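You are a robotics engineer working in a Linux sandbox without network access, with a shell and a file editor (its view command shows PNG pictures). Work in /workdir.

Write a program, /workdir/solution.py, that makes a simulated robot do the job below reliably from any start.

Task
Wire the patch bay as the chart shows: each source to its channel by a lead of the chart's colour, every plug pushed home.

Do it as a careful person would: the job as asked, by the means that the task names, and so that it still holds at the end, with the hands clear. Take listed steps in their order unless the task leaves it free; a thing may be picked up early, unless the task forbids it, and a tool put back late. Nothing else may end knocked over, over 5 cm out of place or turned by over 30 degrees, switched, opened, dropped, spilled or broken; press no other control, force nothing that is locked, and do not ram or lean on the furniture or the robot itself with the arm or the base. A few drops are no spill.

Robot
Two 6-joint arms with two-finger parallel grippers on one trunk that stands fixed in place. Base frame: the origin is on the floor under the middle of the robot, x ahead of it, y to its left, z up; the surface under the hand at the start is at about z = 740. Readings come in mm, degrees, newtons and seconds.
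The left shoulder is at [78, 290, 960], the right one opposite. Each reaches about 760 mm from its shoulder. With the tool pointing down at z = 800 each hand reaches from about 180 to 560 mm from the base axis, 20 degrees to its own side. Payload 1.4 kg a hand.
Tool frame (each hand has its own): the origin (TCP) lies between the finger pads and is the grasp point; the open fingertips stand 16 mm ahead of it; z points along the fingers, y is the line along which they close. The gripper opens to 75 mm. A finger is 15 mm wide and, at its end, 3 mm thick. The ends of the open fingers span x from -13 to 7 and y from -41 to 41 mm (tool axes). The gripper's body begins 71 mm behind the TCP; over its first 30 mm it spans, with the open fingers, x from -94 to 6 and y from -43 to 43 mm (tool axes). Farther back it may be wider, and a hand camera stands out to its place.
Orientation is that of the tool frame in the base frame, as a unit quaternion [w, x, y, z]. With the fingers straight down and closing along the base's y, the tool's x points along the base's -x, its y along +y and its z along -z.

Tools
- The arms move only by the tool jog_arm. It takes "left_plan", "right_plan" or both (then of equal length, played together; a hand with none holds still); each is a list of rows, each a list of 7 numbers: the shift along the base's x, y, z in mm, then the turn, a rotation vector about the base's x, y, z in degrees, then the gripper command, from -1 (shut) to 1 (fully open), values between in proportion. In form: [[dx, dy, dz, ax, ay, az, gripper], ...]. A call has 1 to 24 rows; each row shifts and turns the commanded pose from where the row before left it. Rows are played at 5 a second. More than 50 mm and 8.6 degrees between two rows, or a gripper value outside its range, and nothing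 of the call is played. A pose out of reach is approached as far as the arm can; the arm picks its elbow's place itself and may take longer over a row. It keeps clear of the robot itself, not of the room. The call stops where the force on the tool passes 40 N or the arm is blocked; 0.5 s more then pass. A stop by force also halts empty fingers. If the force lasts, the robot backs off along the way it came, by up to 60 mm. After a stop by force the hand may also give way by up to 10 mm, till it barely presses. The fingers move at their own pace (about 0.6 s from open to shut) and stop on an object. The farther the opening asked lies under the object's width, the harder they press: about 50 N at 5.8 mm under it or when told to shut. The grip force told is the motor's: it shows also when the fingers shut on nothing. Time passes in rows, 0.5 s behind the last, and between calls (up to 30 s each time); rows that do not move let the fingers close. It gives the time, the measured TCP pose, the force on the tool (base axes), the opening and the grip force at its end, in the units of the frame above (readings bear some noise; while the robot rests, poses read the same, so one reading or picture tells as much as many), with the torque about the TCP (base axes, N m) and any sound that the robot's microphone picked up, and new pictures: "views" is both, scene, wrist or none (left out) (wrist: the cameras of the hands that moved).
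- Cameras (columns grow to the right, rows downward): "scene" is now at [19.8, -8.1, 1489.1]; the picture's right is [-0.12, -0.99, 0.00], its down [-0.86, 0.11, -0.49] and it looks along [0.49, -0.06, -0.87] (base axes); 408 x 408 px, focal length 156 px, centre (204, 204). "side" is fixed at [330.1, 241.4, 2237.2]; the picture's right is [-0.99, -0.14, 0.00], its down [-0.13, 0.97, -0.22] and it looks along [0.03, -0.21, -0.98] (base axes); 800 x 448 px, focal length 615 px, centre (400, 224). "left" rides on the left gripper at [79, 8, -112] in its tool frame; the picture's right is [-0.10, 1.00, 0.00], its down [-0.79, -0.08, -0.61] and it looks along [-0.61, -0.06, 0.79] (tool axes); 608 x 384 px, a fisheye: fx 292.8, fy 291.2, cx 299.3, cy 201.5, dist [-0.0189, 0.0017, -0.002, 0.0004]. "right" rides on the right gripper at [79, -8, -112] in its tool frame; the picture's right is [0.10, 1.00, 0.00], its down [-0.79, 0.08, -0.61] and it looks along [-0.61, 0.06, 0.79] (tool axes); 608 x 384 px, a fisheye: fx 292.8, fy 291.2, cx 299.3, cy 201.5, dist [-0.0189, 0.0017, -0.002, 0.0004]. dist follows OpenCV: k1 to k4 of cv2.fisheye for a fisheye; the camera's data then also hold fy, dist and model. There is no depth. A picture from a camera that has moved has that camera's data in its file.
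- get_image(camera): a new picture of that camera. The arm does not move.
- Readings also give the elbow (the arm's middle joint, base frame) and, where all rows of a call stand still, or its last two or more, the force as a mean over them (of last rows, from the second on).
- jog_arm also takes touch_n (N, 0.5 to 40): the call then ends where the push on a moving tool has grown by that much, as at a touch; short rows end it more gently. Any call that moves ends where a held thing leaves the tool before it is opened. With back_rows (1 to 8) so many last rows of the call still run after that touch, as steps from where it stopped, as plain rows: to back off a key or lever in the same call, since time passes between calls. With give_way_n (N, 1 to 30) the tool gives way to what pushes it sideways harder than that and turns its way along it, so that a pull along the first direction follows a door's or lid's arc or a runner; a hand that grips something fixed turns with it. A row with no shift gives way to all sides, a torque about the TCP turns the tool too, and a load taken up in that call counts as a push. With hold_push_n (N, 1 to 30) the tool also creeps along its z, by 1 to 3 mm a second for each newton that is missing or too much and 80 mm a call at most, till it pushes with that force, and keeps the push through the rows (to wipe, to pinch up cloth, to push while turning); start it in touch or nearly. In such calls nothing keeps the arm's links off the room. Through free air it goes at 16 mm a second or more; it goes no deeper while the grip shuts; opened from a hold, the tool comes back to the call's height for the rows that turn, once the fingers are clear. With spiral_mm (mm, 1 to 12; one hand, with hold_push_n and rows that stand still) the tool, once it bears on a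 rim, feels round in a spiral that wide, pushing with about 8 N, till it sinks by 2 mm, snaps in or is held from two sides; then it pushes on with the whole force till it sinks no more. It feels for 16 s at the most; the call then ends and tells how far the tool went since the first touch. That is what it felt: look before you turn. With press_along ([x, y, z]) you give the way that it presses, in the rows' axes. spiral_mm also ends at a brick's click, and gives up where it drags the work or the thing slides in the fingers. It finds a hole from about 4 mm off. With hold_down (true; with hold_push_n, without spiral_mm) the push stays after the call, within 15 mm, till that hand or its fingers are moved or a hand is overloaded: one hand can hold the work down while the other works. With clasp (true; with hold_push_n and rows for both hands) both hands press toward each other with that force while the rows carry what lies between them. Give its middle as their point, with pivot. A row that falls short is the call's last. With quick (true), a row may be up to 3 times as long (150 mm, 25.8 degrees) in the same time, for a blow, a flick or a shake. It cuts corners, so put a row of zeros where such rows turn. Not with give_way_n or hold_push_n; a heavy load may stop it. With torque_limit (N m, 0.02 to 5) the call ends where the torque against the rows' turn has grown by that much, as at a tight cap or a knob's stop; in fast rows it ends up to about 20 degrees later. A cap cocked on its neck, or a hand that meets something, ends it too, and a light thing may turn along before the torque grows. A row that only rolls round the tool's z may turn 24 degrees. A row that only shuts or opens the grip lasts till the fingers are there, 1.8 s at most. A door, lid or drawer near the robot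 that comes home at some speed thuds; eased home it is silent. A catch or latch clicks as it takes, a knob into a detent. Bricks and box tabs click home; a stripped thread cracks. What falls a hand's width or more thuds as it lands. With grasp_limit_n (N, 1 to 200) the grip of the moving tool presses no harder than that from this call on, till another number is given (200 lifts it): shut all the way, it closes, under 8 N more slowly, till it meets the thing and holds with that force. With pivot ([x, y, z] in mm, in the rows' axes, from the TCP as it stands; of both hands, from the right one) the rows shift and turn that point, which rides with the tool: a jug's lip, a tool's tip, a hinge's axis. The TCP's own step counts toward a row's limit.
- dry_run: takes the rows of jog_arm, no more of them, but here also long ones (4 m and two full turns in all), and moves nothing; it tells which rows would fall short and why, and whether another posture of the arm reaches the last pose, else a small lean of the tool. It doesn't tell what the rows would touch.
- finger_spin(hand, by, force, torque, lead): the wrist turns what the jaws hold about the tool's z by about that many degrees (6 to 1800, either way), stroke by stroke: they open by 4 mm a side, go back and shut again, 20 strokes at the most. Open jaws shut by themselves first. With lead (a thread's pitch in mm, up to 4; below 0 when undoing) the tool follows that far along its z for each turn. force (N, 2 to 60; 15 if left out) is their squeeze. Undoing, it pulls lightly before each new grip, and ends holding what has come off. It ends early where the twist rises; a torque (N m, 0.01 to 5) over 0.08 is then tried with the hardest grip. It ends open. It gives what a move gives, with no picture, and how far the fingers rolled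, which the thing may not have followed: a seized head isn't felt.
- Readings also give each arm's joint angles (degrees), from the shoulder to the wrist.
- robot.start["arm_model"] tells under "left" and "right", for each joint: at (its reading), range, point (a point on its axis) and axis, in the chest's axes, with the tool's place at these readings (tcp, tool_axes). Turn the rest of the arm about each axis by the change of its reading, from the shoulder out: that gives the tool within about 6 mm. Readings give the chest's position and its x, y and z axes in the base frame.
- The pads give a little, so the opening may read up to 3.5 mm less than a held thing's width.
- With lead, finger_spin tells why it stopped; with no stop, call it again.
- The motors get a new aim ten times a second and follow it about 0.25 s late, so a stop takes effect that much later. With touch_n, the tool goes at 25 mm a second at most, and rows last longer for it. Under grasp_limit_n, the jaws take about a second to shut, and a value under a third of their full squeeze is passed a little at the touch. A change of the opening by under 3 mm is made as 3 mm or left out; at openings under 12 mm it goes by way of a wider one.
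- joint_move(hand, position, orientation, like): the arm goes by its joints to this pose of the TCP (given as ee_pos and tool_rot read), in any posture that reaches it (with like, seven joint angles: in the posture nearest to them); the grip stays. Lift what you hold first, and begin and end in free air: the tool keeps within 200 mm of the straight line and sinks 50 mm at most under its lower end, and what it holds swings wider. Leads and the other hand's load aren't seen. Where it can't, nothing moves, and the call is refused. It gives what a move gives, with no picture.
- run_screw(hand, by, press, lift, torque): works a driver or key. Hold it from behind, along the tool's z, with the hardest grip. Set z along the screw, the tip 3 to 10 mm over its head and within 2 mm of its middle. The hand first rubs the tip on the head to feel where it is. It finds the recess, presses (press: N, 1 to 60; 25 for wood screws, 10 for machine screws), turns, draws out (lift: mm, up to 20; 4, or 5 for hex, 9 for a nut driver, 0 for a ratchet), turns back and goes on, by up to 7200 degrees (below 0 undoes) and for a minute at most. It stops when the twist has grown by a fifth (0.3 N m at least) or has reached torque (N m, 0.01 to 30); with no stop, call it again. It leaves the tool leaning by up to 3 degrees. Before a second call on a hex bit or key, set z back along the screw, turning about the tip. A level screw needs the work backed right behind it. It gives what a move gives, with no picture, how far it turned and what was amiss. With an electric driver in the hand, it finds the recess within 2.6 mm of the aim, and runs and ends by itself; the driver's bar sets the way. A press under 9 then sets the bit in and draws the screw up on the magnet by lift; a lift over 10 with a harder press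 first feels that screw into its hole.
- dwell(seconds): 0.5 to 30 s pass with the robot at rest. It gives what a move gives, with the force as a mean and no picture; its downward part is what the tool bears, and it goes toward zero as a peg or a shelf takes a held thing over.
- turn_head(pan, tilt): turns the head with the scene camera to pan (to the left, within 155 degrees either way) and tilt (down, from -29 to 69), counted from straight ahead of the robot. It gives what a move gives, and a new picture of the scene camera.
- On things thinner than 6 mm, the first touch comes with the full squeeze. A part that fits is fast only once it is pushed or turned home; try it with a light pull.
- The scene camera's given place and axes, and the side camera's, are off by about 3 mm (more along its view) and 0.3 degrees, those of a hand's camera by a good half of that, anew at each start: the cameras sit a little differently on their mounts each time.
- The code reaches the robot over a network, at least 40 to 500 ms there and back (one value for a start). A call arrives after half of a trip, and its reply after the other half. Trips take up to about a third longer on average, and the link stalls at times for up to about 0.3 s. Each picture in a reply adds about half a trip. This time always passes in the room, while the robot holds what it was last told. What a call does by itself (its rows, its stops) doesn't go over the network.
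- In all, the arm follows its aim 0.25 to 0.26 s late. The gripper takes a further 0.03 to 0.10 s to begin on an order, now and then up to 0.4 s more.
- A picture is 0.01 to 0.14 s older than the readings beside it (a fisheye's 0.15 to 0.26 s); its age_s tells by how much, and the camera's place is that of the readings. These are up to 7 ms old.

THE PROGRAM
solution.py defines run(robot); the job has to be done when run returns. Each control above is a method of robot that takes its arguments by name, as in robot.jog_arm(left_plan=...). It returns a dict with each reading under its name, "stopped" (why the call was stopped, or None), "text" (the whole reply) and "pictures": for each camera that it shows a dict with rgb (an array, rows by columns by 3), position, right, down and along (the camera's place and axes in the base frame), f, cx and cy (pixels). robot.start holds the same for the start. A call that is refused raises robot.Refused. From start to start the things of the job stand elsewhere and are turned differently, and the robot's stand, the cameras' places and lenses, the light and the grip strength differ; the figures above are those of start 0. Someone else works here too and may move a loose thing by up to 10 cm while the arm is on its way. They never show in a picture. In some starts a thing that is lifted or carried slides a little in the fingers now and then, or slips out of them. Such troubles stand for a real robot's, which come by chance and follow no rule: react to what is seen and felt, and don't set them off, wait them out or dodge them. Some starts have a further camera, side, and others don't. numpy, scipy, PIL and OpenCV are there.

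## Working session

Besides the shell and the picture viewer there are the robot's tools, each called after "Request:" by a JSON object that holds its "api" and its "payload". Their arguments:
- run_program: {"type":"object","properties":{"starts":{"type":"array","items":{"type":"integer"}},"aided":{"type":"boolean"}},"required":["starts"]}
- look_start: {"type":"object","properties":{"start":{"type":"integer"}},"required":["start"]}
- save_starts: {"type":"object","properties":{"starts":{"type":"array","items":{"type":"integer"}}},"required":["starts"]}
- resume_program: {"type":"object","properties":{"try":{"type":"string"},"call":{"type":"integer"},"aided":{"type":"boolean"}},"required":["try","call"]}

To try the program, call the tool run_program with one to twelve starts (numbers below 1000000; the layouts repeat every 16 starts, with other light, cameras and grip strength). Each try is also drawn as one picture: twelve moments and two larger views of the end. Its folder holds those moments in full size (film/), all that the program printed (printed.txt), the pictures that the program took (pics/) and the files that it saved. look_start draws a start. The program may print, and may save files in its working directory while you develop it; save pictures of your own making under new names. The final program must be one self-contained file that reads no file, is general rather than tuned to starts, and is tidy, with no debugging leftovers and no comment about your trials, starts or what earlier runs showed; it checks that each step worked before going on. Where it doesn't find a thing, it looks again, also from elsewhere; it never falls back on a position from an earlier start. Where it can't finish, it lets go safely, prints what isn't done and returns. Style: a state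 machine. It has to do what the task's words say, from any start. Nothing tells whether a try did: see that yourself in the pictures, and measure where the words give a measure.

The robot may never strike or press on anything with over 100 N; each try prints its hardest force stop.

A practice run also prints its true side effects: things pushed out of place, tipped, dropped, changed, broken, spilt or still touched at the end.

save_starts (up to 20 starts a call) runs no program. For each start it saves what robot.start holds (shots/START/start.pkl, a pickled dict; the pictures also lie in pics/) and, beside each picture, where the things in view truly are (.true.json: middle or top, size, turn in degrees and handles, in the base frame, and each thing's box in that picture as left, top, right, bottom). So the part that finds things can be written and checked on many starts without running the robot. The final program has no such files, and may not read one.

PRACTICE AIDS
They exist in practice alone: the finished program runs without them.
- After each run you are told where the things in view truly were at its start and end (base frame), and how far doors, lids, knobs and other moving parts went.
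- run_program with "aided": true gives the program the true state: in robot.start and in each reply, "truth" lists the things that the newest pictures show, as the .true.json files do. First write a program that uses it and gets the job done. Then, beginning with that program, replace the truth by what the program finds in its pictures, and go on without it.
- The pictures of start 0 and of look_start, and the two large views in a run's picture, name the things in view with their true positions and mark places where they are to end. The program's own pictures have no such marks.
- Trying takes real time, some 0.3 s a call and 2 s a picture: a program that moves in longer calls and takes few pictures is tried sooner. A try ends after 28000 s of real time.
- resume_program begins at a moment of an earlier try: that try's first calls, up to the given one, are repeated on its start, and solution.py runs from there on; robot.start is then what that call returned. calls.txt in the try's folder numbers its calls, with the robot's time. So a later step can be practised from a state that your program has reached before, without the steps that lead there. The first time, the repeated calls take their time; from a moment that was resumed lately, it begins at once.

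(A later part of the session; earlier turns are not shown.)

```bash
cd /workdir && cat src/i_fitter.py
```

```text
# ---------------------------------------------------------------------------
# Handling the leads
# ---------------------------------------------------------------------------

# How an arm stands to a jack: its roll about the plug, and the jacks that must be empty for that.
Stance = collections.namedtuple("Stance", "cost arm jack roll empty")


class Fitter(Cell):
    """Picks plugs up, carries and lays their leads, and pushes them into the jacks."""

    LANE = -125.0                   # bay x along which leads are carried and laid
    HOME_DEPTH = 28.0               # a pin that shows deeper than this is home
    FORCES = (16.0, 21.0, 24.0, 24.0) + (28.0,) * 4
    HOLD_FORCE = 28.0
    NUDGES = ((0, 0), (0, 0), (0, 2.5), (0, -2.5), (2.5, 0), (-2.5, 0))

    def __init__(self, robot):
        super().__init__(robot)
        self.seen_bay = self.bay    # as the working hand's last picture shows it
        self.holder = None          # the arm that is at the bay's top
        self.depths = {}            # how deep each plug was last seen in its jack

    # -- picking up and putting down

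    @staticmethod
    def hover(pose):
        return pose.nudged(45 * UP + 10 * np.cross(pose.axes[:, 1], UP))

    def pick(self, arm, plug, grip, raised):
        """Take a plug from the table, or from the cords on which it may lie raised, and lift it a little."""
        self.travel(arm, self.hover(grip.on(plug)), look=True, opening=grip.opening)
        for reach in (18, 9, 9):
            guess = Plug(plug.colour, [*plug.centre[:2], TABLE_Z + PLUG_RADIUS + 2 * raised], heading(plug.yaw))
            shifts = np.arange(-reach, reach + 1, 1.5)
            found = fit_plug(arm.view, guess, np.cross(UP, guess.axis), (14, 14, 1.2 + 2 * raised, 14, 1.5 + 3 * raised),
                             (shifts[::2], shifts, (0,), (-14, -7, 0, 7, 14), (0,)))
            if found.quality < 0.55:
                raise Setback(f"the {plug.colour} plug isn't where it was")
            surprise, plug = found.gap(plug) + abs(wrap(found.yaw - plug.yaw)), found
            if surprise < 18:
                break
            arm.move(self.hover(grip.on(plug)), look=True)
        pose = grip.on(plug)
        arm.settle(pose.nudged(15 * UP), -UP, run=10, rest=0)
        arm.move(pose.nudged(-2 * UP), speed=12, rest=0)
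        arm.press(-2.0 * UP, arm.pose([7, 0, 16]), rows=2, rest=0)
        arm.grip(0.0)
        if grip.askew and arm.width > 13.2:
            arm.grip(arm.width + 8)
            arm.grip(0.0)
        if not 10.0 < arm.width < 14.5:
            arm.grip(grip.opening)
            raise Setback(f"the fingers didn't close on the {plug.colour} plug alone")
        arm.gripped = arm.held = grip.held(plug.colour)
        arm.follow(self.hover(pose), speed=20, look=True)
        self.see_held(arm)

    def see_held(self, arm):
        """Find the plug between the fingers in the newest picture."""
        found = fit_plug(arm.view.placed(arm.mount), arm.gripped, np.array([0.0, 1.0, 0.0]), (3, 3, 3, 0.7, 7),
                         ((-6, 0, 6), np.arange(-4, 5), np.arange(-7, 8), (0,), np.arange(-15, 16, 3)))
        if arm.width < 9 or found.quality < 0.38:
            raise Setback(f"the {found.colour} plug doesn't show between the fingers")
        arm.held = found

    def put_down(self, arm, spot):
        """Set the held plug on the table and let go."""
        pose = pose_for(arm.held, spot)
        arm.move(pose.nudged(25 * UP), pose.nudged(-3 * UP), speed=15, rest=0)
        arm.held = None
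        arm.play([arm.reading], rest=0)
        arm.grip(26.0)
        arm.follow(pose.nudged(45 * UP), speed=25, rest=0)

    # -- carrying

    @staticmethod
    def hanging(arm, held, point, height):
        """A pose in which the lead's other plug hangs with its tip at a height over a point, or None."""
        for tilt in (55, 42, 68, 30):
            axes = attitude(arm.radial(point), tilt)
            pose = Frame(point * [1, 1, 0] + (TABLE_Z + height) * UP - hanging_tip(held, axes), axes)
            if arm.room(pose) > 0:
                return pose
        return None

    def carry(self, arm, start, goal):
        """Lift the held lead clear of the table and take it round the bay to hang over a point."""
        x, y, _ = self.bay.inverse(start)
        first = np.array([min(x, 20), y if x < -40 else np.sign(y) * max(abs(y), BAY_LENGTH / 2 + 80), 0])
        last = self.bay.inverse(goal)
        corners = [first]
        if abs(first[1] - last[1]) > 60:
            corners.append([min(self.LANE, first[0]), first[1], 0])
        corners = self.bay(corners + [last])
        poses = [arm.pose.nudged(max(TABLE_Z + 130 - arm.pose.origin[2], 0) * UP)]
        for a, b in zip(corners, corners[1:]):
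            for point in np.linspace(a, b, int(np.linalg.norm(b - a) / 70) + 2)[:-1]:
                poses += list(filter(None, (self.hanging(arm, arm.held, point, height) for height in (110, 80, 50, 20, -10))))[:1]
        end = self.hanging(arm, arm.held, goal, 25)
        if end is None:
            raise Setback(f"the {arm.hand} arm can't lift the lead there")
        arm.move(*poses, end, speed=30, rest=5)

    @staticmethod
    def lay(arm, landing, end, **options):
        """Lower a hanging lead so that its other plug tips over into the landing; then go on to a pose."""
        touching = arm.pose.nudged(-25 * UP)
        arm.move(touching, touching.nudged(-45 * landing.axis - 45 * UP), end, speed=18, **options)

    def bring(self, arm, end, **options):
        """Take a plug to a pose in a bow over what lies between, and clear of the plugs in their jacks."""
        x, y, z = self.bay.inverse((arm.pose.origin + end.origin) / 2)
        middle = self.bay([min(x, self.LANE + 10) if abs(y) < BAY_LENGTH / 2 + 50 else x, y, max(z, 110)])
        arm.move(Frame(middle, attitude(*(angles_of(arm.pose.axes) + angles_of(end.axes)) / 2)), end, speed=22, **options)

    # -- plugging in

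    def slant(self, stance):
        """The direction in which the hand stands off from the plug, as seen along the jack."""
        return self.bay.axes @ turn([stance.roll, 0, 0]) @ UP

    def at_jack(self, held, stance, depth, bay=None):
        """The pose in which a held plug's tip is so far in its jack."""
        return pose_for(held, jack_plug(bay or self.seen_bay, stance.jack, held.colour, depth), stance.roll)

    def over_jack(self, held, stance):
        """The pose from which the hand looks at the jack before it goes down to it."""
        offset = 60 * self.slant(stance)
        return self.at_jack(held, stance, -28, self.bay).nudged(offset + (135 - JACKS[stance.jack, 2] - offset[2]) * UP)

    def see_bay(self, arm, anew=False):
        """Find the bay in the newest picture: afresh, or close to where the last one showed it."""
        bay, count = self.panel.locate(arm.view, self.bay) if anew else self.panel.track(arm.view, self.seen_bay)
        if count < (9 if anew else 5):
            raise Setback("the bay's front doesn't show")
        self.seen_bay = bay
        if anew and count >= 14 and gap(upright(bay), self.bay)[0] > 20:
            self.bay = upright(bay)

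    def tip_place(self, arm, jack):
        """Where the held plug's tip is from the jack's mouth, in the bay's axes."""
        self.see_bay(arm)
        self.see_held(arm)
        return self.seen_bay.inverse(arm.pose(arm.held.tip)) - JACKS[jack]

    def enter(self, stance):
        """From over a jack, bring the pin into its mouth."""
        arm, jack = stance.arm, stance.jack
        self.see_bay(arm, anew=True)
        self.see_held(arm)
        lower = self.at_jack(arm.held, stance, -22)
        beside = lower.nudged(60 * self.slant(stance))
        arm.move(beside.nudged((arm.pose.origin[2] - beside.origin[2]) * UP), beside, lower, speed=20, look=True)
        self.see_bay(arm)
        for nudge in self.NUDGES:
            offset = np.array([0, *nudge])
            for _ in range(5):
                pose = self.at_jack(arm.held, stance, -5).nudged(self.seen_bay.axes @ offset)
                arm.settle(pose, self.seen_bay.axes[:, 0], look=True)
                miss = self.tip_place(arm, jack) - offset - [-5, 0, 0]
                askew = np.linalg.norm(np.cross(arm.pose.axes @ arm.held.axis, self.seen_bay.axes[:, 0]))
                if np.hypot(*miss[1:]) < 1.3 and abs(miss[0]) < 4 and askew < 0.04:
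                    break
            inward = self.seen_bay.axes[:, 0]
            arm.play([arm.aim + step * arm.way(inward) for step in np.linspace(0, 10 - miss[0], 5)[1:]], rest=0)
            arm.press(6.0 * inward, arm.pose(arm.held.tip), advance=7, look=True)
            depth, *aside = self.tip_place(arm, jack)
            if depth > 7.5 and np.hypot(*aside) < 2.5:
                self.depths[jack] = depth
                return
            arm.relax(rest=0)
        raise Setback(f"the plug didn't find {jack_name(jack)}")

    def hold_pose(self, arm, jack, beside):
        """A pose in which a hand can press on the bay's top while the other pushes from the pose `beside`, or None.

        The robot keeps its arms' aims apart, so these must be clear of each other as well as the arms.
        """
        pusher, options = arm.fellow, []
        joints = pusher.chain.solve(beside)
        give = pusher.give(joints, 26 * self.bay.axes[:, 0])
        bones, aimed = pusher.skeleton(joints), np.vstack([pusher.skeleton(joints + share * give) for share in (0.3, 0.65, 1)])
        for y, yaw, tilt in itertools.product(np.linspace(-190, 190, 20), (-90, -65, -40), (10, 25, 40)):
            away = arm.side * (y - JACKS[jack, 1])
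            if away > 0:
                options.append((abs(away - 110) / 100 + tilt / 60 + (yaw + 90) / 100, y, arm.side * yaw, tilt))
        for _, y, yaw, tilt in sorted(options):
            axes = self.bay.axes @ attitude(yaw, tilt)
            pose = Frame(self.bay([BAY_DEPTH / 2, y, BAY_HEIGHT]) - axes @ [0, 0, 17], axes)
            if arm.room(pose) > 2 and arm.room(pose.nudged(45 * UP)) > 0:
                joints = arm.chain.solve(pose)
                pressing = joints + arm.give(joints, -self.HOLD_FORCE * UP)
                if cdist(arm.skeleton(joints), bones).min() > 112 and cdist(arm.skeleton(pressing), aimed).min() > 92:
                    return pose
        return None

    def hold_bay(self, stance):
        """Press on the bay's top, so that it stays put while the other hand pushes."""
        arm = stance.arm.fellow
        pose = (self.hold_pose(arm, stance.jack, stance.arm.pose)
                or self.hold_pose(arm, stance.jack, self.at_jack(USUAL_HOLD, stance, 12, self.bay)))
        if pose is None:
            raise Setback("no hand can hold the bay")
        self.aside.discard(arm.hand)
        self.holder = arm
        arm.move(pose.nudged(self.bay.axes @ [-30, arm.side * 110, 90]), pose.nudged(40 * UP), opening=1.0, rest=0)
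        arm.move(pose.nudged(-5 * UP), speed=15, rest=0)
        arm.press(-self.HOLD_FORCE * UP, arm.pose([0, 0, 17]), advance=1)

    def let_go_bay(self):
        arm, self.holder = self.holder, None
        arm.relax(rest=0)
        arm.move(arm.pose.nudged(40 * UP), self.rest_pose(arm), rest=0)
        self.aside.add(arm.hand)

    def seat(self, stance):
        """Push the entered plug home, harder and harder, and once more when it seems to be there."""
        arm, jack, last = stance.arm, stance.jack, 0.0
        self.hold_bay(stance)
        for force in self.FORCES:
            force = min(force, 22.0) if last > self.HOME_DEPTH + 2 else force
            arm.press(force * self.seen_bay.axes[:, 0], arm.pose(arm.held.tip), advance=4, wiggle=2.5, look=True)
            self.depths[jack] = depth = self.tip_place(arm, jack)[0]
            if last > self.HOME_DEPTH and (depth < last + 1.5 or depth > PIN_LENGTH + 3):
                break
            last = depth
        arm.relax()
        self.let_go_bay()

    def release(self, stance):
        """Let go of a plug in its jack and draw back to look at it."""
        arm, back, slant = stance.arm, -self.seen_bay.axes[:, 0], self.slant(stance)
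        arm.held = None
        arm.grip(21.0)
        arm.follow(*(arm.pose.nudged(way) for way in (14 * slant + 5 * back, 45 * slant + 20 * back,
                                                      50 * slant + 25 * (back + UP))), speed=20, look=True)

    def depth_seen(self, view, jack, colour):
        """How deep a picture shows a plug in its jack: zero if the jack is empty, None if it doesn't show."""
        bay = self.seen_bay
        if jack in self.panel.matches(view, bay, 2, 0.97)[2]:
            return 0.0
        found = fit_plug(view, jack_plug(bay, jack, colour), bay.axes[:, 1], (12, 0.7, 0.7, 1.5, 1.5),
                         (np.arange(-24, 3, 2), (0,), (0,), (0,), (0,)))
        return float(bay.inverse(found.tip)[0]) if found.quality > 0.55 else None

    def regrip(self, stance, colour, depth):
        """From over it, take hold again of a plug that is part of the way in its jack."""
        arm, held, slant = stance.arm, PLUGGING_GRIPS[0].held(colour), self.slant(stance)
        pose = self.at_jack(held, stance, depth - 2)
        arm.move(pose.nudged(55 * slant), speed=20, rest=0, opening=24.0)
        arm.settle(pose.nudged(25 * slant), -slant, look=True)
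        self.see_bay(arm)
        arm.settle(self.at_jack(held, stance, depth - 2), -slant, run=15)
        arm.grip(0.0, look=True)
        arm.gripped = arm.held = held
        self.tip_place(arm, stance.jack)
```

```bash
cd /workdir && cat src/j_plan.py
```

```text
# ---------------------------------------------------------------------------
# Planning
# ---------------------------------------------------------------------------

Hold = collections.namedtuple("Hold", "cost arm plug grip")     # without a grip, the lead has to be shifted first
Move = collections.namedtuple("Move", "cost lead stance hold landing")
NO_HOLD = Hold(np.inf, None, None, None)
NO_MOVE = Move(np.inf, None, None, None, None)


def cheapest(options, default=None):
    return min(options, key=lambda option: option[0], default=default)


def nearness(a, b, reach):
    """From 0, for sets of points that keep `reach` apart as seen from above, to 1 where they touch."""
    return 1 - cdist(a[:, :2], b[:, :2]).min(initial=reach) / reach


def clash(new, old):
    """What it costs to lay one lead where another lies: plugs get buried, lie on cords or can be mixed up."""
    plugs, others = new.plug_points, old.plug_points
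    return (12 * nearness(new.points, others, 36) + 8 * nearness(plugs, old.cord, 55) ** 2
            + 3 * bool(old.plugs) * nearness(new.cord, old.cord, 25)
            + 2 * (new.colour == old.colour) * nearness(plugs, others, 90))


class Planner(Fitter):
    """Chooses the next move.

    One lead is wired at a time: while its first plug goes in, the other is laid on a free part of
    the table, to be picked up next. A plug in a source's jack bars the straight way to the channel
    beneath, which the hand then reaches leaning to a side where the sources are still empty.
    """

    # Rolls of the hand, what they cost, and how many sources on that side they need empty at a channel.
    ROLLS = ((0, 0.0, 0), (22, 0.4, 1), (-22, 0.4, 1), (47, 1.2, 2), (-47, 1.2, 2))
    # Landings of the free plug: its x, its y from the first jack, its yaw, and how far its cord then draws it back.
    LANDINGS = ((-120, 200, 62, 30), (-135, 105, 60, -18))
    SHIFT_COST = 7.0

    def __init__(self, robot):
        super().__init__(robot)
        self.chart = []
        self.dropped = set()        # wires that have been given up
        self.table = None           # the outline of where things have been seen to lie
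        self.failed_holds = []
        self.failed_stances = collections.Counter()
        self.known_stances = {}

    def wires_with(self, plugs):
        """The wires that have so many of their plugs in."""
        return [wire for wire in self.chart
                if sum(jack in self.filled for jack in wire.jacks) == plugs and wire not in self.dropped]

    def wire_of(self, jack):
        return next(wire for wire in self.chart if jack in wire.jacks)

    @property
    def loops(self):
        return [self.loop(wire) for wire in self.wires_with(2)]

    def loose(self, colour):
        """The loose leads of a colour, the surest first."""
        leads = [lead for lead in self.leads if lead.colour == colour and lead.jack is None]
        return sorted((lead for lead in leads if len(lead.plugs) == 2 or lead.plugs[0].quality > 0.7 and len(lead.cord) > 8),
                      key=lambda lead: -sum(plug.quality for plug in lead.plugs))

    def wanted(self, colour):
        return sum(wire.colour == colour for wire in self.wires_with(0))

    def note_table(self):
        corners = self.bay([(x, y, 0) for x in (-150, BAY_DEPTH) for y in (-BAY_LENGTH / 2, BAY_LENGTH / 2)])
        self.table = ConvexHull(np.vstack([corners] + [lead.points for lead in self.leads if len(lead.plugs) == 2])[:, :2])

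    def brink(self, lead):
        """What it costs to lay a lead's plugs beyond where the table is known to be."""
        beyond = lead.plug_points[:, :2] @ self.table.equations[:, :2].T + self.table.equations[:, 2]
        return (max(beyond.max(), 0) / 20) ** 2

    # -- what the arms can do

    def try_stance(self, arm, jack, roll, cost, neighbours):
        """The stance with a roll at a jack, or None if the arm can't take it while the other holds the bay."""
        column, side, empty = jack % COLUMNS, int(np.sign(roll)), set()
        if jack >= COLUMNS:
            empty = {column + side * step for step in range(int(neighbours > 1), neighbours + 1)} & set(range(COLUMNS))
        stance = Stance(cost, arm, jack, roll, frozenset(empty))
        poses = [self.at_jack(USUAL_HOLD, stance, depth, self.bay) for depth in (-22, 30, 12)]
        room = min(map(arm.room, poses + [self.over_jack(USUAL_HOLD, stance)]))
        if room < 1 or not self.hold_pose(arm.fellow, jack, poses[-1]):
            return None
        joints = arm.chain.solve(poses[-1])
        aim = joints + arm.give(joints, 24 * self.bay.axes[:, 0], poses[-1](USUAL_HOLD.tip))
        if np.any((aim < arm.chain.low + 3) | (aim > arm.chain.high - 3)):
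            return None
        cost += 2 * max(1 - room / 10, 0)
        if neighbours > 1 and jack >= COLUMNS:
            cost += 0.8 * (side * (self.wire_of(column).jacks[1] - jack) > 0)       # the cord from above runs that way
        return stance._replace(cost=cost)

    def stances(self, jack, filled):
        """The stances at a jack that are open while some jacks are filled, best first."""
        key = (jack, self.bay)
        if key not in self.known_stances:
            tried = (self.try_stance(arm, jack, *roll) for arm in self.arms for roll in self.ROLLS)
            self.known_stances[key] = list(filter(None, tried))
        return sorted((stance._replace(cost=stance.cost + 1.5 * self.failed_stances[stance[1:]])
                       for stance in self.known_stances[key] if stance.empty.isdisjoint(filled)), key=lambda stance: stance.cost)

    def surroundings(self, plug):
        """Points of the other plugs and the cords round a plug."""
        parts = [np.zeros((0, 3))]
        for lead in self.leads + self.loops:
            parts.append(lead.cord[np.linalg.norm(lead.cord - plug.boot, axis=1) > 25] if plug in lead.plugs else lead.cord)
            parts += [np.linspace(other.boot, other.tip, 12) + side * np.cross(UP, other.axis)
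                      for other in lead.plugs if other is not plug for side in (-5, 5)]
        points = np.vstack(parts)
        return points[np.linalg.norm((points - plug.centre)[:, :2], axis=1) < 70]

    def best_hold(self, arm, plug, grips, around=np.zeros((0, 3))):
        """The best of some grips for a plug on the table."""
        best = NO_HOLD
        for grip in grips:
            if grip.cost >= best.cost:
                break
            pose = grip.on(plug)
            room = arm.room(pose)
            if room < 2 or arm.room(self.hover(pose)) < 0 or self.hand_clearance(pose) < 6:
                continue
            cost = grip.cost + max(1 - room / 10, 0) + 2 * np.clip(1 - finger_clearance(plug, grip, around) / 6, 0, 1.5)
            cost += sum(0.7 + 1.5 * (old.grip is grip) for old in self.failed_holds if old.arm is arm and old.plug.gap(plug) < 25)
            best = cheapest([best, Hold(cost, arm, plug, grip)])
        return best

    def plugging_hold(self, arm, plug, around=np.zeros((0, 3))):
        """The best way for an arm to take a plug so that it can be plugged in."""
        across = np.clip((100 - arm.side * plug.centre[1]) / 50, 0, 6)
        failed = sum(old.arm is arm and old.grip is None and old.plug.gap(plug) < 60 for old in self.failed_holds)
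        shift = Hold(self.SHIFT_COST + across + 4 * failed, arm, plug, None)
        return cheapest([self.best_hold(arm, plug, PLUGGING_GRIPS, around), shift])

    def holds(self, lead):
        """The best holds on a loose lead for each arm and side of the landing; the cord's bend should face that side."""
        holds = collections.defaultdict(lambda: NO_HOLD if lead.plugs else Hold(self.SHIFT_COST, None, None, None))
        for (plug, other), arm in itertools.product(zip(lead.plugs, lead.plugs[::-1]), self.arms):
            hold, bend = self.plugging_hold(arm, plug, self.surroundings(plug)), np.cross(plug.axis, other.centre - plug.centre)[2]
            for side in (1, -1):
                cost = hold.cost + (side * bend <= 0) + 2 * (other is plug)
                holds[arm, side] = cheapest([holds[arm, side], hold._replace(cost=cost)])
        return holds

    # -- the order of work

    def second_move(self, lead):
        """The move that brings the free plug of a lead in a jack to its own jack."""
        plug, jack = lead.plugs[0], sum(self.wire_of(lead.jack).jacks) - lead.jack
        holds = {arm: self.plugging_hold(arm, plug, self.surroundings(plug)) for arm in self.arms}
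        return cheapest((Move(stance.cost + holds[stance.arm].cost, lead, stance, holds[stance.arm], None)
                         for stance in self.stances(jack, self.filled)), NO_MOVE)

    def first_move(self):
        """The move that begins the cheapest order of all the wires that are left."""
        stock = []
        for colour in COLOURS:
            known = self.loose(colour)
            known = known[:max(sum(len(lead.plugs) == 2 for lead in known), self.wanted(colour))]
            stock += known + [Lead(colour, [], np.zeros((0, 3))) for _ in range(self.wanted(colour) - len(known))]
        holds, loops = {lead: self.holds(lead) for lead in stock}, {wire: self.loop(wire) for wire in self.chart}

        @functools.cache
        def landing(jack, side, shape):
            """A landing, the arms that can make it, what it costs each arm to pick up, and how it clashes."""
            (x, y, yaw, drawn), wire = shape, self.wire_of(jack)
            plug = Plug(wire.colour, self.bay([x, JACKS[jack, 1] + side * y, PLUG_RADIUS]), self.bay.axes @ heading(side * yaw))
            lying = [Plug(plug.colour, plug.centre - (drawn + swing) * plug.axis, heading(plug.yaw + side * swing))
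                     for swing in (-12, 4, 20)]
            half = self.half_plugged(jack, lying[1])
            picks = {arm: self.brink(half) + np.mean([self.plugging_hold(arm, each).cost for each in lying]) for arm in self.arms}
            clashes = {lead: max(clash(half, lead), clash(loops[wire], lead)) for lead in stock}
            clashes.update({other: clash(half, loops[other]) for other in self.chart})
            return plug, [arm for arm in self.arms if self.hanging(arm, USUAL_HOLD, plug.tip, 35)], picks, clashes

        stances = functools.cache(self.stances)

        @functools.cache
        def routes(wires):
            """The ways to do one of the wires that are left, whichever lead is used."""
            done = [wire for wire in self.chart if wire not in wires and wire not in self.dropped]
            filled, found = frozenset(self.filled).union(*(wire.jacks for wire in done)), []
            for wire, order, side, shape in itertools.product(wires, (1, -1), (1, -1), self.LANDINGS):
                first, second = wire.jacks[::order]
                plug, able, picks, clashes = landing(first, side, shape)
                cost = min((stance.cost + picks[stance.arm] for stance in stances(second, filled | {first})), default=np.inf)
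                best = {stance.arm: stance for stance in stances(first, filled)[::-1] if stance.arm in able}
                if best and cost < np.inf:
                    found.append((cost + sum(clashes[other] for other in done), wire, side, plug, clashes, best.values()))
            return found

        @functools.cache
        def plan(wires, leads):
            best = NO_MOVE if wires else NO_MOVE._replace(cost=0.0)
            for cost, wire, side, plug, clashes, options in routes(wires):
                cost += sum(map(clashes.get, leads))
                for lead in leads:
                    if lead.colour == wire.colour:
                        rest = cost - clashes[lead] + plan(wires - {wire}, leads - {lead}).cost
                        for stance in options:
                            hold = holds[lead][stance.arm, side]
                            if rest + stance.cost + hold.cost < best.cost:
                                best = Move(rest + stance.cost + hold.cost, lead, stance, hold, plug)
            return best

        return plan(frozenset(self.wires_with(0)), frozenset(stock))

    # -- shifting a lead to where it can be taken

    def spots(self, lead, taken, taker):
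        """Ways to lay a lead, best first, in which an arm can pick up the plug by which it was taken.

        Its other end stays where it is if the cord allows that; if not, a loose lead is laid along the lane.
        """
        others, spots = [other for other in self.leads + self.loops if other is not lead], []
        ends = [plug for plug in lead.plugs if plug is not taken]
        end = jack_plug(self.bay, lead.jack, lead.colour) if lead.jack is not None else (ends or [None])[0]
        places = [(x, y) for x in (-150, -125, -100) for y in range(-420, 421, 30)]
        places += [(x, side * y) for x in range(-60, 141, 40) for y in range(270, 421, 30) for side in (1, -1)]
        for (x, y), yaw in itertools.product(places, range(-120, 121, 20)):
            plug = Plug(lead.colour, self.bay([x, y, PLUG_RADIUS]), self.bay.axes @ heading(yaw))
            if end is not None and np.linalg.norm(plug.boot - 60 * plug.axis - end.boot + 60 * end.axis) < 140 and plug.gap(end) > 40:
                laid, cost = Lead(lead.colour, [plug], cord_between(plug, end), lead.jack), 0.0
            elif lead.jack is None and abs(yaw) >= 40 and x <= -100:
                back = -np.sign(yaw)
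                last = Plug(lead.colour, self.bay([self.LANE + 10, y + back * 290, PLUG_RADIUS]), back * self.bay.axes[:, 1])
                laid, cost = Lead(lead.colour, [plug, last], cord_between(plug, last)), 2.0
            else:
                continue
            pose = PLUGGING_GRIPS[0].on(plug)
            room = min(taker.room(pose), taker.room(self.hover(pose)))
            if room > 3 and self.hand_clearance(pose) > 12:
                alone = Lead(lead.colour, [plug], np.zeros((0, 3)))
                cost += sum(clash(alone, other) + (0.5 if other.plugs else 0.04) * clash(laid, other) for other in others)
                spots.append((cost + self.brink(laid) + 2 * max(1 - room / 15, 0) + plug.gap(taken) / 400, laid))
        return sorted(spots, key=lambda spot: spot[0])

    def best_spot(self, arm, held, spots):
        """The first of the spots that an arm can serve with a plug held so."""
        for cost, laid in spots:
            pose = pose_for(held, laid.plugs[0])
            if (min(arm.room(pose), arm.room(pose.nudged(45 * UP))) > 3 and self.hand_clearance(pose) > 12
                    and all(self.hanging(arm, held, last.tip, 35) for last in laid.plugs[1:])):
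                return cost, laid
        return np.inf, None

    def hold_for_shift(self, move):
        """The best way to take a lead so that it can be laid down again within better reach."""
        holds = []
        for plug in move.lead.plugs:
            spots = self.spots(move.lead, plug, move.stance.arm)
            for arm, flipped in itertools.product(self.arms, (False, True)):
                grips = [grip for grip in PLAIN_GRIPS if (abs(grip.swing) > 90) == flipped]
                hold = self.best_hold(arm, plug, grips, self.surroundings(plug))
                if hold.grip:
                    holds.append(hold._replace(cost=hold.cost + self.best_spot(arm, hold.grip.held(plug.colour), spots)[0]))
        return cheapest(holds, NO_HOLD)
```

```bash
cd /workdir && cat src/k_job.py; cat work/dev.py
```

```text
# ---------------------------------------------------------------------------
# The job, as a state machine
# ---------------------------------------------------------------------------

State = enum.Enum("State", "FIND_BAY READ_CHART SEARCH PLAN PICK CARRY SHIFT ENTER SEAT CHECK REGRIP INSPECT RECOVER FINISH")


class Job(Planner):
    """Each state is a method that does one step, checks it and names the next state."""

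    HANDLING = (State.PICK, State.CARRY, State.SHIFT, State.ENTER, State.SEAT, State.CHECK, State.REGRIP)
    MOST_SETBACKS = 70
    MOST_TRIES = 9                  # moves toward one jack
    # Places in the bay's frame from which the table is searched: first these, then those of the next row.
    SEARCH_POINTS = (((-110, -80), (-130, -320), (20, -340), (170, -340), (-110, 110), (-130, 320), (20, 340), (170, 340)),
                     ((-60, -440), (100, -450), (260, -320), (-170, -180), (-170, 200), (-60, 480), (100, 480), (260, 340)))

    def __init__(self, robot):
        super().__init__(robot)
        self.state = State.FIND_BAY
        self.failed_state = None
        self.setbacks = 0
        self.counts = collections.Counter()
        self.current = None         # the move that is under way
        self.shifting = False
        self.mates = {}             # where the free plug of a lead in a jack is expected
        self.arm = self.right
        self.stance = None          # how the jack that is being worked on is reached

    def run(self):
        while self.state is not State.FINISH:
            try:
                self.state = getattr(self, self.state.name.lower() + "_state")()
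            except (Setback, self.arm.robot.Refused) as setback:
                print(f"{self.state.name}: {setback}")
                self.setbacks += 1
                if self.state is not State.RECOVER:
                    self.failed_state = self.state
                self.state = State.RECOVER if self.setbacks < self.MOST_SETBACKS else State.FINISH
        self.finish()

    def again(self, *what):
        """Count one more try at something."""
        self.counts[what] += 1
        return self.counts[what]

    # -- getting to know the place

    def find_bay_state(self):
        if self.again("bay") > 4:
            return State.FINISH
        self.find_bay()
        self.calibrate()
        return State.READ_CHART

    def read_chart_state(self):
        if self.again("chart") > 3:
            return State.FINISH
        readings = []
        for view in self.chart_views():
            chart = read_chart(view, self.bay)
            if chart is not None and chart in readings:
                self.chart = chart
                return State.SEARCH
            readings.append(chart)
        raise Setback("no two pictures of the chart gave the same reading")

    def all_found(self):
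        return all(sum(len(lead.plugs) == 2 for lead in self.loose(colour)) >= self.wanted(colour) for colour in COLOURS)

    def search_state(self):
        """Look over the table, and again at every plug that was seen without its fellow."""
        turn_by = (0, 35, -35)[(self.again("search") - 1) % 3]
        for points in self.SEARCH_POINTS:
            for x, y in points:
                if self.all_found():
                    break
                self.survey(self.bay([x, y, 0]), yaw=turn_by)
            for lead in sorted(self.leads, key=lambda lead: -lead.plugs[0].quality):
                for yaw in (turn_by, turn_by + 40):
                    if lead in self.leads and lead.jack is None and len(lead.plugs) == 1 and not self.all_found():
                        self.survey(lead.plugs[0].boot - 25 * lead.plugs[0].axis, yaw=yaw)
        if self.table is None:
            self.note_table()
        return State.PLAN

    def find_mate(self, jack, expected):
        """Find the free plug of the lead that is in a jack: a plug of its colour that wasn't lying there before."""
        colour, anchor = self.filled[jack], jack_plug(self.bay, jack, self.filled[jack])
        self.leads = [lead for lead in self.leads if lead.jack != jack]
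        before = list(self.leads)
        lane = [self.bay([self.LANE, JACKS[jack, 1] + y, 0]) for y in (0, 200, -200)]
        lane.sort(key=lambda point: np.linalg.norm(point - expected))
        for yaw, point in [(0, expected), (35, expected), (-35, expected)] + list(itertools.product((0, 35, -35), lane)):
            self.survey(point, self.arm if yaw == 0 else None, yaw)
            found = []
            for lead in self.leads:
                for plug in lead.plugs:
                    if (lead.jack is None and lead.colour == colour and plug.gap(anchor) < CORD_LENGTH + 50
                            and not any(old.has(plug) and len(old.plugs) + (old.jack is not None) == 2 for old in before)):
                        doubt = np.linalg.norm(plug.centre - expected) / 100 + 4 * (1 - plug.quality) + 2 * (len(lead.plugs) - 1)
                        found.append((doubt, lead, plug))
            doubt, lead, plug = cheapest(found, (np.inf, None, None))
            if doubt < (2.2 if point is expected else 4.5):
                self.leads = [old for old in self.leads if old is not lead] + [self.half_plugged(jack, plug)]
                return True
        return False

    # -- choosing

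    def plan_state(self):
        wires = self.wires_with(1)[:1] or self.wires_with(0)
        if not wires:
            return State.INSPECT
        plugged = [jack for jack in wires[0].jacks if jack in self.filled]
        halves = [lead for lead in self.leads if lead.jack in plugged]
        if plugged and not halves:
            expected = self.mates.get(plugged[0], self.bay([self.LANE, JACKS[plugged[0], 1], 0]))
            if not self.find_mate(plugged[0], expected) and self.again("mate", wires[0]) > 1:
                self.dropped.add(wires[0])
            return State.PLAN
        move = self.second_move(halves[0]) if halves else self.first_move()
        if move.lead is None:
            self.dropped.add(min(wires, key=lambda wire: len(self.stances(wire.jacks[1], self.filled))))
            return State.PLAN
        if self.again("move", move.stance.jack) > self.MOST_TRIES:
            self.dropped.add(self.wire_of(move.stance.jack))
            return State.PLAN
        if not move.lead.plugs:
            self.again("move", move.stance.jack)
            return State.SEARCH
        self.shifting, self.failed_state = move.hold.grip is None, None
        self.current = move._replace(hold=self.hold_for_shift(move)) if self.shifting else move
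        if np.isinf(self.current.hold.cost):
            self.failed_holds.append(move.hold)
            self.forget(move.lead)
            return State.PLAN
        self.arm, self.stance = self.current.hold.arm, move.stance
        return State.PICK

    def forget(self, lead, point=None):
        """Drop what is known of a lead, and look for it where it was or near a point."""
        self.leads = [other for other in self.leads if other is not lead]
        self.look_for(lead.jack, lead.plug_points.mean(0) if point is None else point)

    def look_for(self, jack, point):
        """Look near a point for a loose lead, or note to look there for the free plug of the lead in a jack."""
        if jack in self.filled:
            self.mates[jack] = point
            return
        for yaw in (0, 35):
            self.survey(point, yaw=yaw)
            if self.all_found():
                break

    # -- moving a plug

    def pick_state(self):
        lead, (_, arm, plug, grip) = self.current.lead, self.current.hold
        raised = nearness(Lead(plug.colour, [plug], lead.cord).plug_points, self.surroundings(plug), 9) > 0
        self.pick(arm, plug, grip, raised)
        self.leads = [other for other in self.leads if other is not lead]
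        if self.shifting:
            return State.SHIFT
        slid = abs((arm.held.centre - USUAL_HOLD.centre) @ USUAL_HOLD.axis)
        if bite(arm.held) < 2.5 or slid > 8.5 or arm.held.axis @ USUAL_HOLD.axis < np.cos(np.radians(13)):
            raise Setback(f"the {plug.colour} plug sits badly in the fingers")
        return State.CARRY

    def carry_state(self):
        arm, move = self.arm, self.current
        end = self.over_jack(arm.held, move.stance)
        if move.lead.jack is None:
            self.current = move._replace(lead=Lead(move.lead.colour, [move.hold.plug], np.zeros((0, 3))))
            self.carry(arm, move.lead.points.mean(0), move.landing.tip)
            self.lay(arm, move.landing, end, look=True)
            self.mates[move.stance.jack] = move.landing.centre
        else:
            self.bring(arm, end, look=True)
        return State.ENTER

    def shift_state(self):
        """Lay the held lead down where the arm that is to plug it in can take it well."""
        arm, (_, lead, stance, hold, _) = self.arm, self.current
        _, laid = self.best_spot(arm, arm.held, self.spots(lead, hold.plug, stance.arm))
        if laid is None:
            raise Setback("there is no place to lay the lead")
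        above = pose_for(arm.held, laid.plugs[0]).nudged(45 * UP)
        if len(laid.plugs) == 2:
            self.carry(arm, lead.points.mean(0) if len(lead.cord) else arm.pose(arm.held.boot), laid.plugs[1].tip)
            self.lay(arm, laid.plugs[1], above, rest=0)
        else:
            self.bring(arm, above, rest=0)
        self.put_down(arm, laid.plugs[0])
        self.leads = [other for other in self.leads if other is not lead]
        if lead.jack is None:
            self.survey(laid.points.mean(0))
        self.look_for(lead.jack, laid.plugs[0].centre)
        return State.PLAN

    # -- plugging in

    def enter_state(self):
        self.enter(self.stance)
        return State.SEAT

    def seat_state(self):
        self.seat(self.stance)
        return State.CHECK

    def view_jack(self, stance, aside=0.0):
        """Look at a jack from over it, or from so far to one side."""
        pose = self.over_jack(USUAL_HOLD, stance)
        further = pose.nudged(self.bay.axes @ [-10, aside, 15])
        self.travel(stance.arm, further if stance.arm.room(further) > 0 else pose, look=True, opening=21.0)
        self.see_bay(stance.arm, anew=True)

    def check_state(self):
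        """Let go, and see from above whether the plug is home; if it stays hidden, go by what the hand saw."""
        stance, depth = self.stance, None
        arm, jack, wire = stance.arm, stance.jack, self.wire_of(stance.jack)
        if arm.held is not None:
            self.release(stance)
            self.see_bay(arm, anew=True)
            depth = self.depth_seen(arm.view, jack, wire.colour)
        for aside in (0, -45, 45):
            if not depth:
                self.view_jack(stance, aside)
                depth = self.depth_seen(arm.view, jack, wire.colour)
                if depth == 0:
                    self.filled.pop(jack, None)
                    print(f"CHECK: {jack_name(jack)} is empty")
                    self.look_for(sum(wire.jacks) - jack, self.bay([-80, JACKS[jack, 1], 0]))
                    return State.PLAN
        self.filled[jack], self.depths[jack] = wire.colour, depth or self.depths[jack]
        if self.depths[jack] < self.HOME_DEPTH and self.again("seat", jack) <= 3:
            return State.REGRIP
        return State.PLAN

    def regrip_state(self):
        jack = self.stance.jack
        self.regrip(self.stance, self.filled[jack], self.depths[jack])
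        return State.SEAT

    def inspect_state(self):
        """Look at all the plugs once more, and go back to any that doesn't seem to be home."""
        if self.again("inspect") > 4:
            return State.FINISH
        readings = collections.defaultdict(list)
        for column in range(0, COLUMNS, 2):
            for stance in self.stances(column, ())[:1]:
                self.view_jack(stance)
                for jack, colour in self.filled.items():
                    depth = self.depth_seen(stance.arm.view, jack, colour) if abs(jack % COLUMNS - column) <= 3 else None
                    if depth is not None:
                        readings[jack].append(depth)
        for jack, depths in readings.items():
            if len(depths) > 1 and sorted(depths)[len(depths) // 2] < self.HOME_DEPTH:
                self.depths[jack] = float(np.median(depths))
                for stance in self.stances(jack, self.filled)[:1]:
                    if self.again("revisit", jack) <= 2:
                        self.arm, self.stance = stance.arm, stance
                        return State.CHECK
        return State.FINISH

    # -- setbacks and the end

    def recover_state(self):
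        """Get the hands free of whatever they bear on, and go on from what is true now."""
        arm, failed = self.arm, self.failed_state
        if failed not in self.HANDLING:
            return failed
        arm.relax()
        if self.holder is not None:
            self.let_go_bay()
        if failed in (State.SEAT, State.CHECK, State.REGRIP):
            self.release(self.stance)
            return State.CHECK
        move, holding = self.current, arm.held is not None and arm.width > 9
        jack = move.stance.jack
        self.failed_holds.append(move.hold)
        if holding and failed is State.ENTER:
            self.failed_stances[move.stance[1:]] += 1
            back = -self.bay.axes[:, 0]
            arm.follow(arm.pose.nudged(25 * back), arm.pose.nudged(30 * back + 60 * self.slant(move.stance)), speed=15)
            if self.again("enter", jack) % 2:
                arm.move(self.over_jack(arm.held, move.stance), look=True)
                return State.ENTER
        if holding and failed is not State.SHIFT:
            return State.SHIFT
        if holding and self.again("drop", self.counts["move", jack], jack) <= 2:
            self.drop_gently(arm)
        where = arm.pose(move.hold.grip.held("red").boot) * [1, 1, 0] + TABLE_Z * UP
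        arm.held = None
        arm.grip(max(arm.opening, 26.0))
        arm.follow(arm.pose.nudged(max(TABLE_Z + 120 - arm.pose.origin[2], 0) * UP), speed=20, rest=0)
        self.forget(move.lead, None if failed is State.PICK else where)
        return State.PLAN

    def drop_gently(self, arm):
        """Lower the held plug to the table in the lane, and let go."""
        y = self.bay.inverse(arm.pose.origin)[1]
        for yaw in sorted(range(-180, 180, 20), key=lambda yaw: abs(wrap(yaw - yaw_of(arm.pose.axes @ arm.held.axis)))):
            spot = Plug(arm.held.colour, self.bay([self.LANE, y, PLUG_RADIUS]), heading(yaw))
            pose = pose_for(arm.held, spot)
            if arm.room(pose) > 0 and self.hand_clearance(pose) > 6:
                return self.put_down(arm, spot)

    def finish(self):
        """Leave both hands clear, and tell what isn't done."""
        for arm in self.arms:
            try:
                arm.relax()
                if arm.held is not None and arm.width > 9:
                    self.drop_gently(arm)
                self.step_aside(arm)
            except (Setback, arm.robot.Refused) as setback:
                print(f"FINISH: {setback}")
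        faults = [] if self.chart else ["the bay and its chart couldn't be read"]
        for wire in self.chart:
            for jack in wire.jacks:
                if jack not in self.filled:
                    faults.append(f"{jack_name(jack)} lacks its {wire.colour} plug")
                elif self.depths[jack] < self.HOME_DEPTH:
                    faults.append(f"the plug in {jack_name(jack)} isn't home")
        print("Not done: " + "; ".join(faults) if faults else "The bay is wired as the chart shows.")


def run(robot):
    Job(robot).run()

# ===== development harness =====
import pickle,time,sys,types,base64,zlib,traceback,builtins
np.set_printoptions(precision=1,suppress=True,linewidth=220)
_F=open('out.txt','w'); LOG=[]; CALL=[0]; NOW=[0.0]; _LF=open('log.pkl','wb')
_T0=time.time(); CAP=[2600,14]
def say(*a): _F.write('[%d %.0fs] '%(CALL[0],NOW[0])+' '.join(map(str,a))+'\n'); _F.flush()
_NP=[0]
def print(*a):
    say('PRINT',*a); _NP[0]+=1
    if _NP[0]<6 or str(a[0]).startswith(('Not done','The bay')): builtins.print(CALL[0],str(a[0])[:200])
_m=types.ModuleType('sol'); sys.modules['sol']=_m
def _pack(v):
    d=dict(v.__dict__); d['rgb']=cv2.imencode('.jpg',v.rgb,[cv2.IMWRITE_JPEG_QUALITY,97,cv2.IMWRITE_JPEG_SAMPLING_FACTOR,cv2.IMWRITE_JPEG_SAMPLING_FACTOR_444])[1].tobytes()
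    d['layers']={'clear':cv2.imencode('.png',v.layers['clear'].astype(np.uint8))[1].tobytes()}; return d
def _unpack(v,d):
    v.__dict__.update(d); v.rgb=cv2.imdecode(np.frombuffer(d['rgb'],np.uint8),1); v.layers={'clear':cv2.imdecode(np.frombuffer(d['layers']['clear'],np.uint8),0).astype(np.float32)}
View.__getstate__=_pack; View.__setstate__=_unpack
Arm.__getstate__=lambda s:{k:v for k,v in s.__dict__.items() if k!='robot'}
for _k,_v in list(globals().items()):
    if isinstance(_v,type) and (_v.__module__==__name__ or _k in('State','Wire','Hold','Move','Stance')): _v.__module__='sol'; setattr(_m,_k,_v)
def record(kind,**k): pickle.dump(dict(k,kind=kind,call=CALL[0],t=NOW[0]),_LF); _LF.flush()
_take=Arm.take; _send=Arm.send; SENDER=[None]
def send(s,*a): SENDER[0]=s; return _send(s,*a)
Arm.send=send
def take(s,reply):
    aim=s.aim; _take(s,reply)
    if s is not SENDER[0]: return
    CALL[0]+=1; NOW[0]=reply['t']
    who=[f.name for f in traceback.extract_stack()[:-1] if f.name not in ('play','run','<module>','take','wrapped','send','_run_code','_run_module_as_main')][-4:]
    F=reply.get(s.hand+'_mean force',reply[s.hand+'_wrist_force'])
    extra=[l for l in reply['text'].split('\n') if l.split(':')[0] not in reply or 'sound' in l or 'reach' in l]
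    pic=s.hand in reply['pictures']
    say(' ',s.hand[0],'/'.join(who),s.pose.origin,angles_of(s.pose.axes),'lag',aim-s.reading,'F',F,'w',s.width,'PIC'*pic,reply['stopped'] or '',extra or '')
    record('call',hand=s.hand,who=who,aim=aim,reading=s.reading,pose=s.pose,F=F,width=s.width,view=s.view if pic else None,mount=s.mount,truth=reply.get('truth'))
Arm.take=take
def snapshot(obj): record('state',blob=zlib.compress(pickle.dumps(obj)))

def _wrap(cls,name,f):
    old=getattr(cls,name)
    def wrapped(self,*a,**k):
        r=old(self,*a,**k); f(self,r,*a); return r
    setattr(cls,name,wrapped)
def hs(p):
    q=p.moved(PLUGGING_GRIPS[0].tool); return '%s pitch %.1f yaw %.1f q %.2f'%(q.centre,np.degrees(np.arcsin(q.axis[2])),q.yaw,p.quality)
def ls(l): return l.colour[0]+('' if l.jack is None else '@%d'%l.jack)+'/'.join('(%d,%d,%d)'%(*p.centre[:2],p.yaw) for p in l.plugs)
_wrap(Fitter,'tip_place',lambda s,r,arm,j:say('TIP',j,r,'held',hs(arm.held),'dir',100*(s.seen_bay.axes.T@arm.pose.axes@arm.held.axis)[1:],'bay',s.seen_bay([0,0,50]),'%.1f'%yaw_of(s.seen_bay.axes[:,0])))
_wrap(Fitter,'pick',lambda s,r,arm,p,g,*a:say('PICKED',p.colour,p.centre,round(p.yaw),(g.tilt,g.roll,g.swing),'w',arm.width,hs(arm.held),'bite %.1f'%bite(arm.held)))
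_wrap(Fitter,'depth_seen',lambda s,r,v,j,c:say('DEPTH',j,r))
_wrap(Cell,'note',lambda s,r,v:say('LEADS',' '.join(map(ls,s.leads))))

def jn(j): return 'UL'[j//9]+str(j%9+1)
def bp(s,p): return '(%d,%d,%d)'%(*s.bay.inverse(p.centre)[:2],wrap(p.yaw-yaw_of(s.bay.axes[:,0])))
def _state(name):
    old=getattr(Job,name)
    def wrapped(s):
        if name in('plan_state','enter_state','check_state','inspect_state','recover_state','search_state'): snapshot(s)
        if name=='plan_state' and (NOW[0]>CAP[0] or s.setbacks>CAP[1]): say('CAPPED'); return State.FINISH
        t=time.process_time(); say('STATE',name); r=old(s)
        if name=='plan_state' and r is State.PICK:
            m=s.current; h=m.hold
            say('MOVE',jn(m.stance.jack)+m.stance.arm.hand[0]+'%+d'%m.stance.roll,h.arm.hand,m.lead.colour,'SHIFT'*s.shifting,'from',bp(s,h.plug),'grip',(h.grip.tilt,h.grip.roll,h.grip.swing),'cost %.1f'%h.cost,'land '+bp(s,m.landing) if m.landing else '','cpu %.1f'%(time.process_time()-t))
        if name=='read_chart_state': say('CHART',s.chart,s.bay.origin,yaw_of(s.bay.axes[:,0]))
        return r
    setattr(Job,name,wrapped)
for _n in [n for n in dir(Job) if n.endswith('_state')]: _state(_n)
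_wrap(Job,'find_mate',lambda s,r,j,e:say('MATE',jn(j),r,'expected',s.bay.inverse(e)[:2],[bp(s,l.plugs[0]) for l in s.leads if l.jack==j]))
def run(robot):
    try:
        if 'RESUME' in globals():
            job=pickle.loads(zlib.decompress(base64.b64decode(RESUME)))
            for a in job.arms: a.robot=robot
        else: job=Job(robot)
        job.run(); say('END bay',job.bay.origin,job.seen_bay.origin,'setbacks',job.setbacks,'real',time.time()-_T0,'cpu',time.process_time(),time.ctime(_T0)); snapshot(job)
    except Exception: say('CRASH',traceback.format_exc()[-1500:]); builtins.print('CRASH')
```

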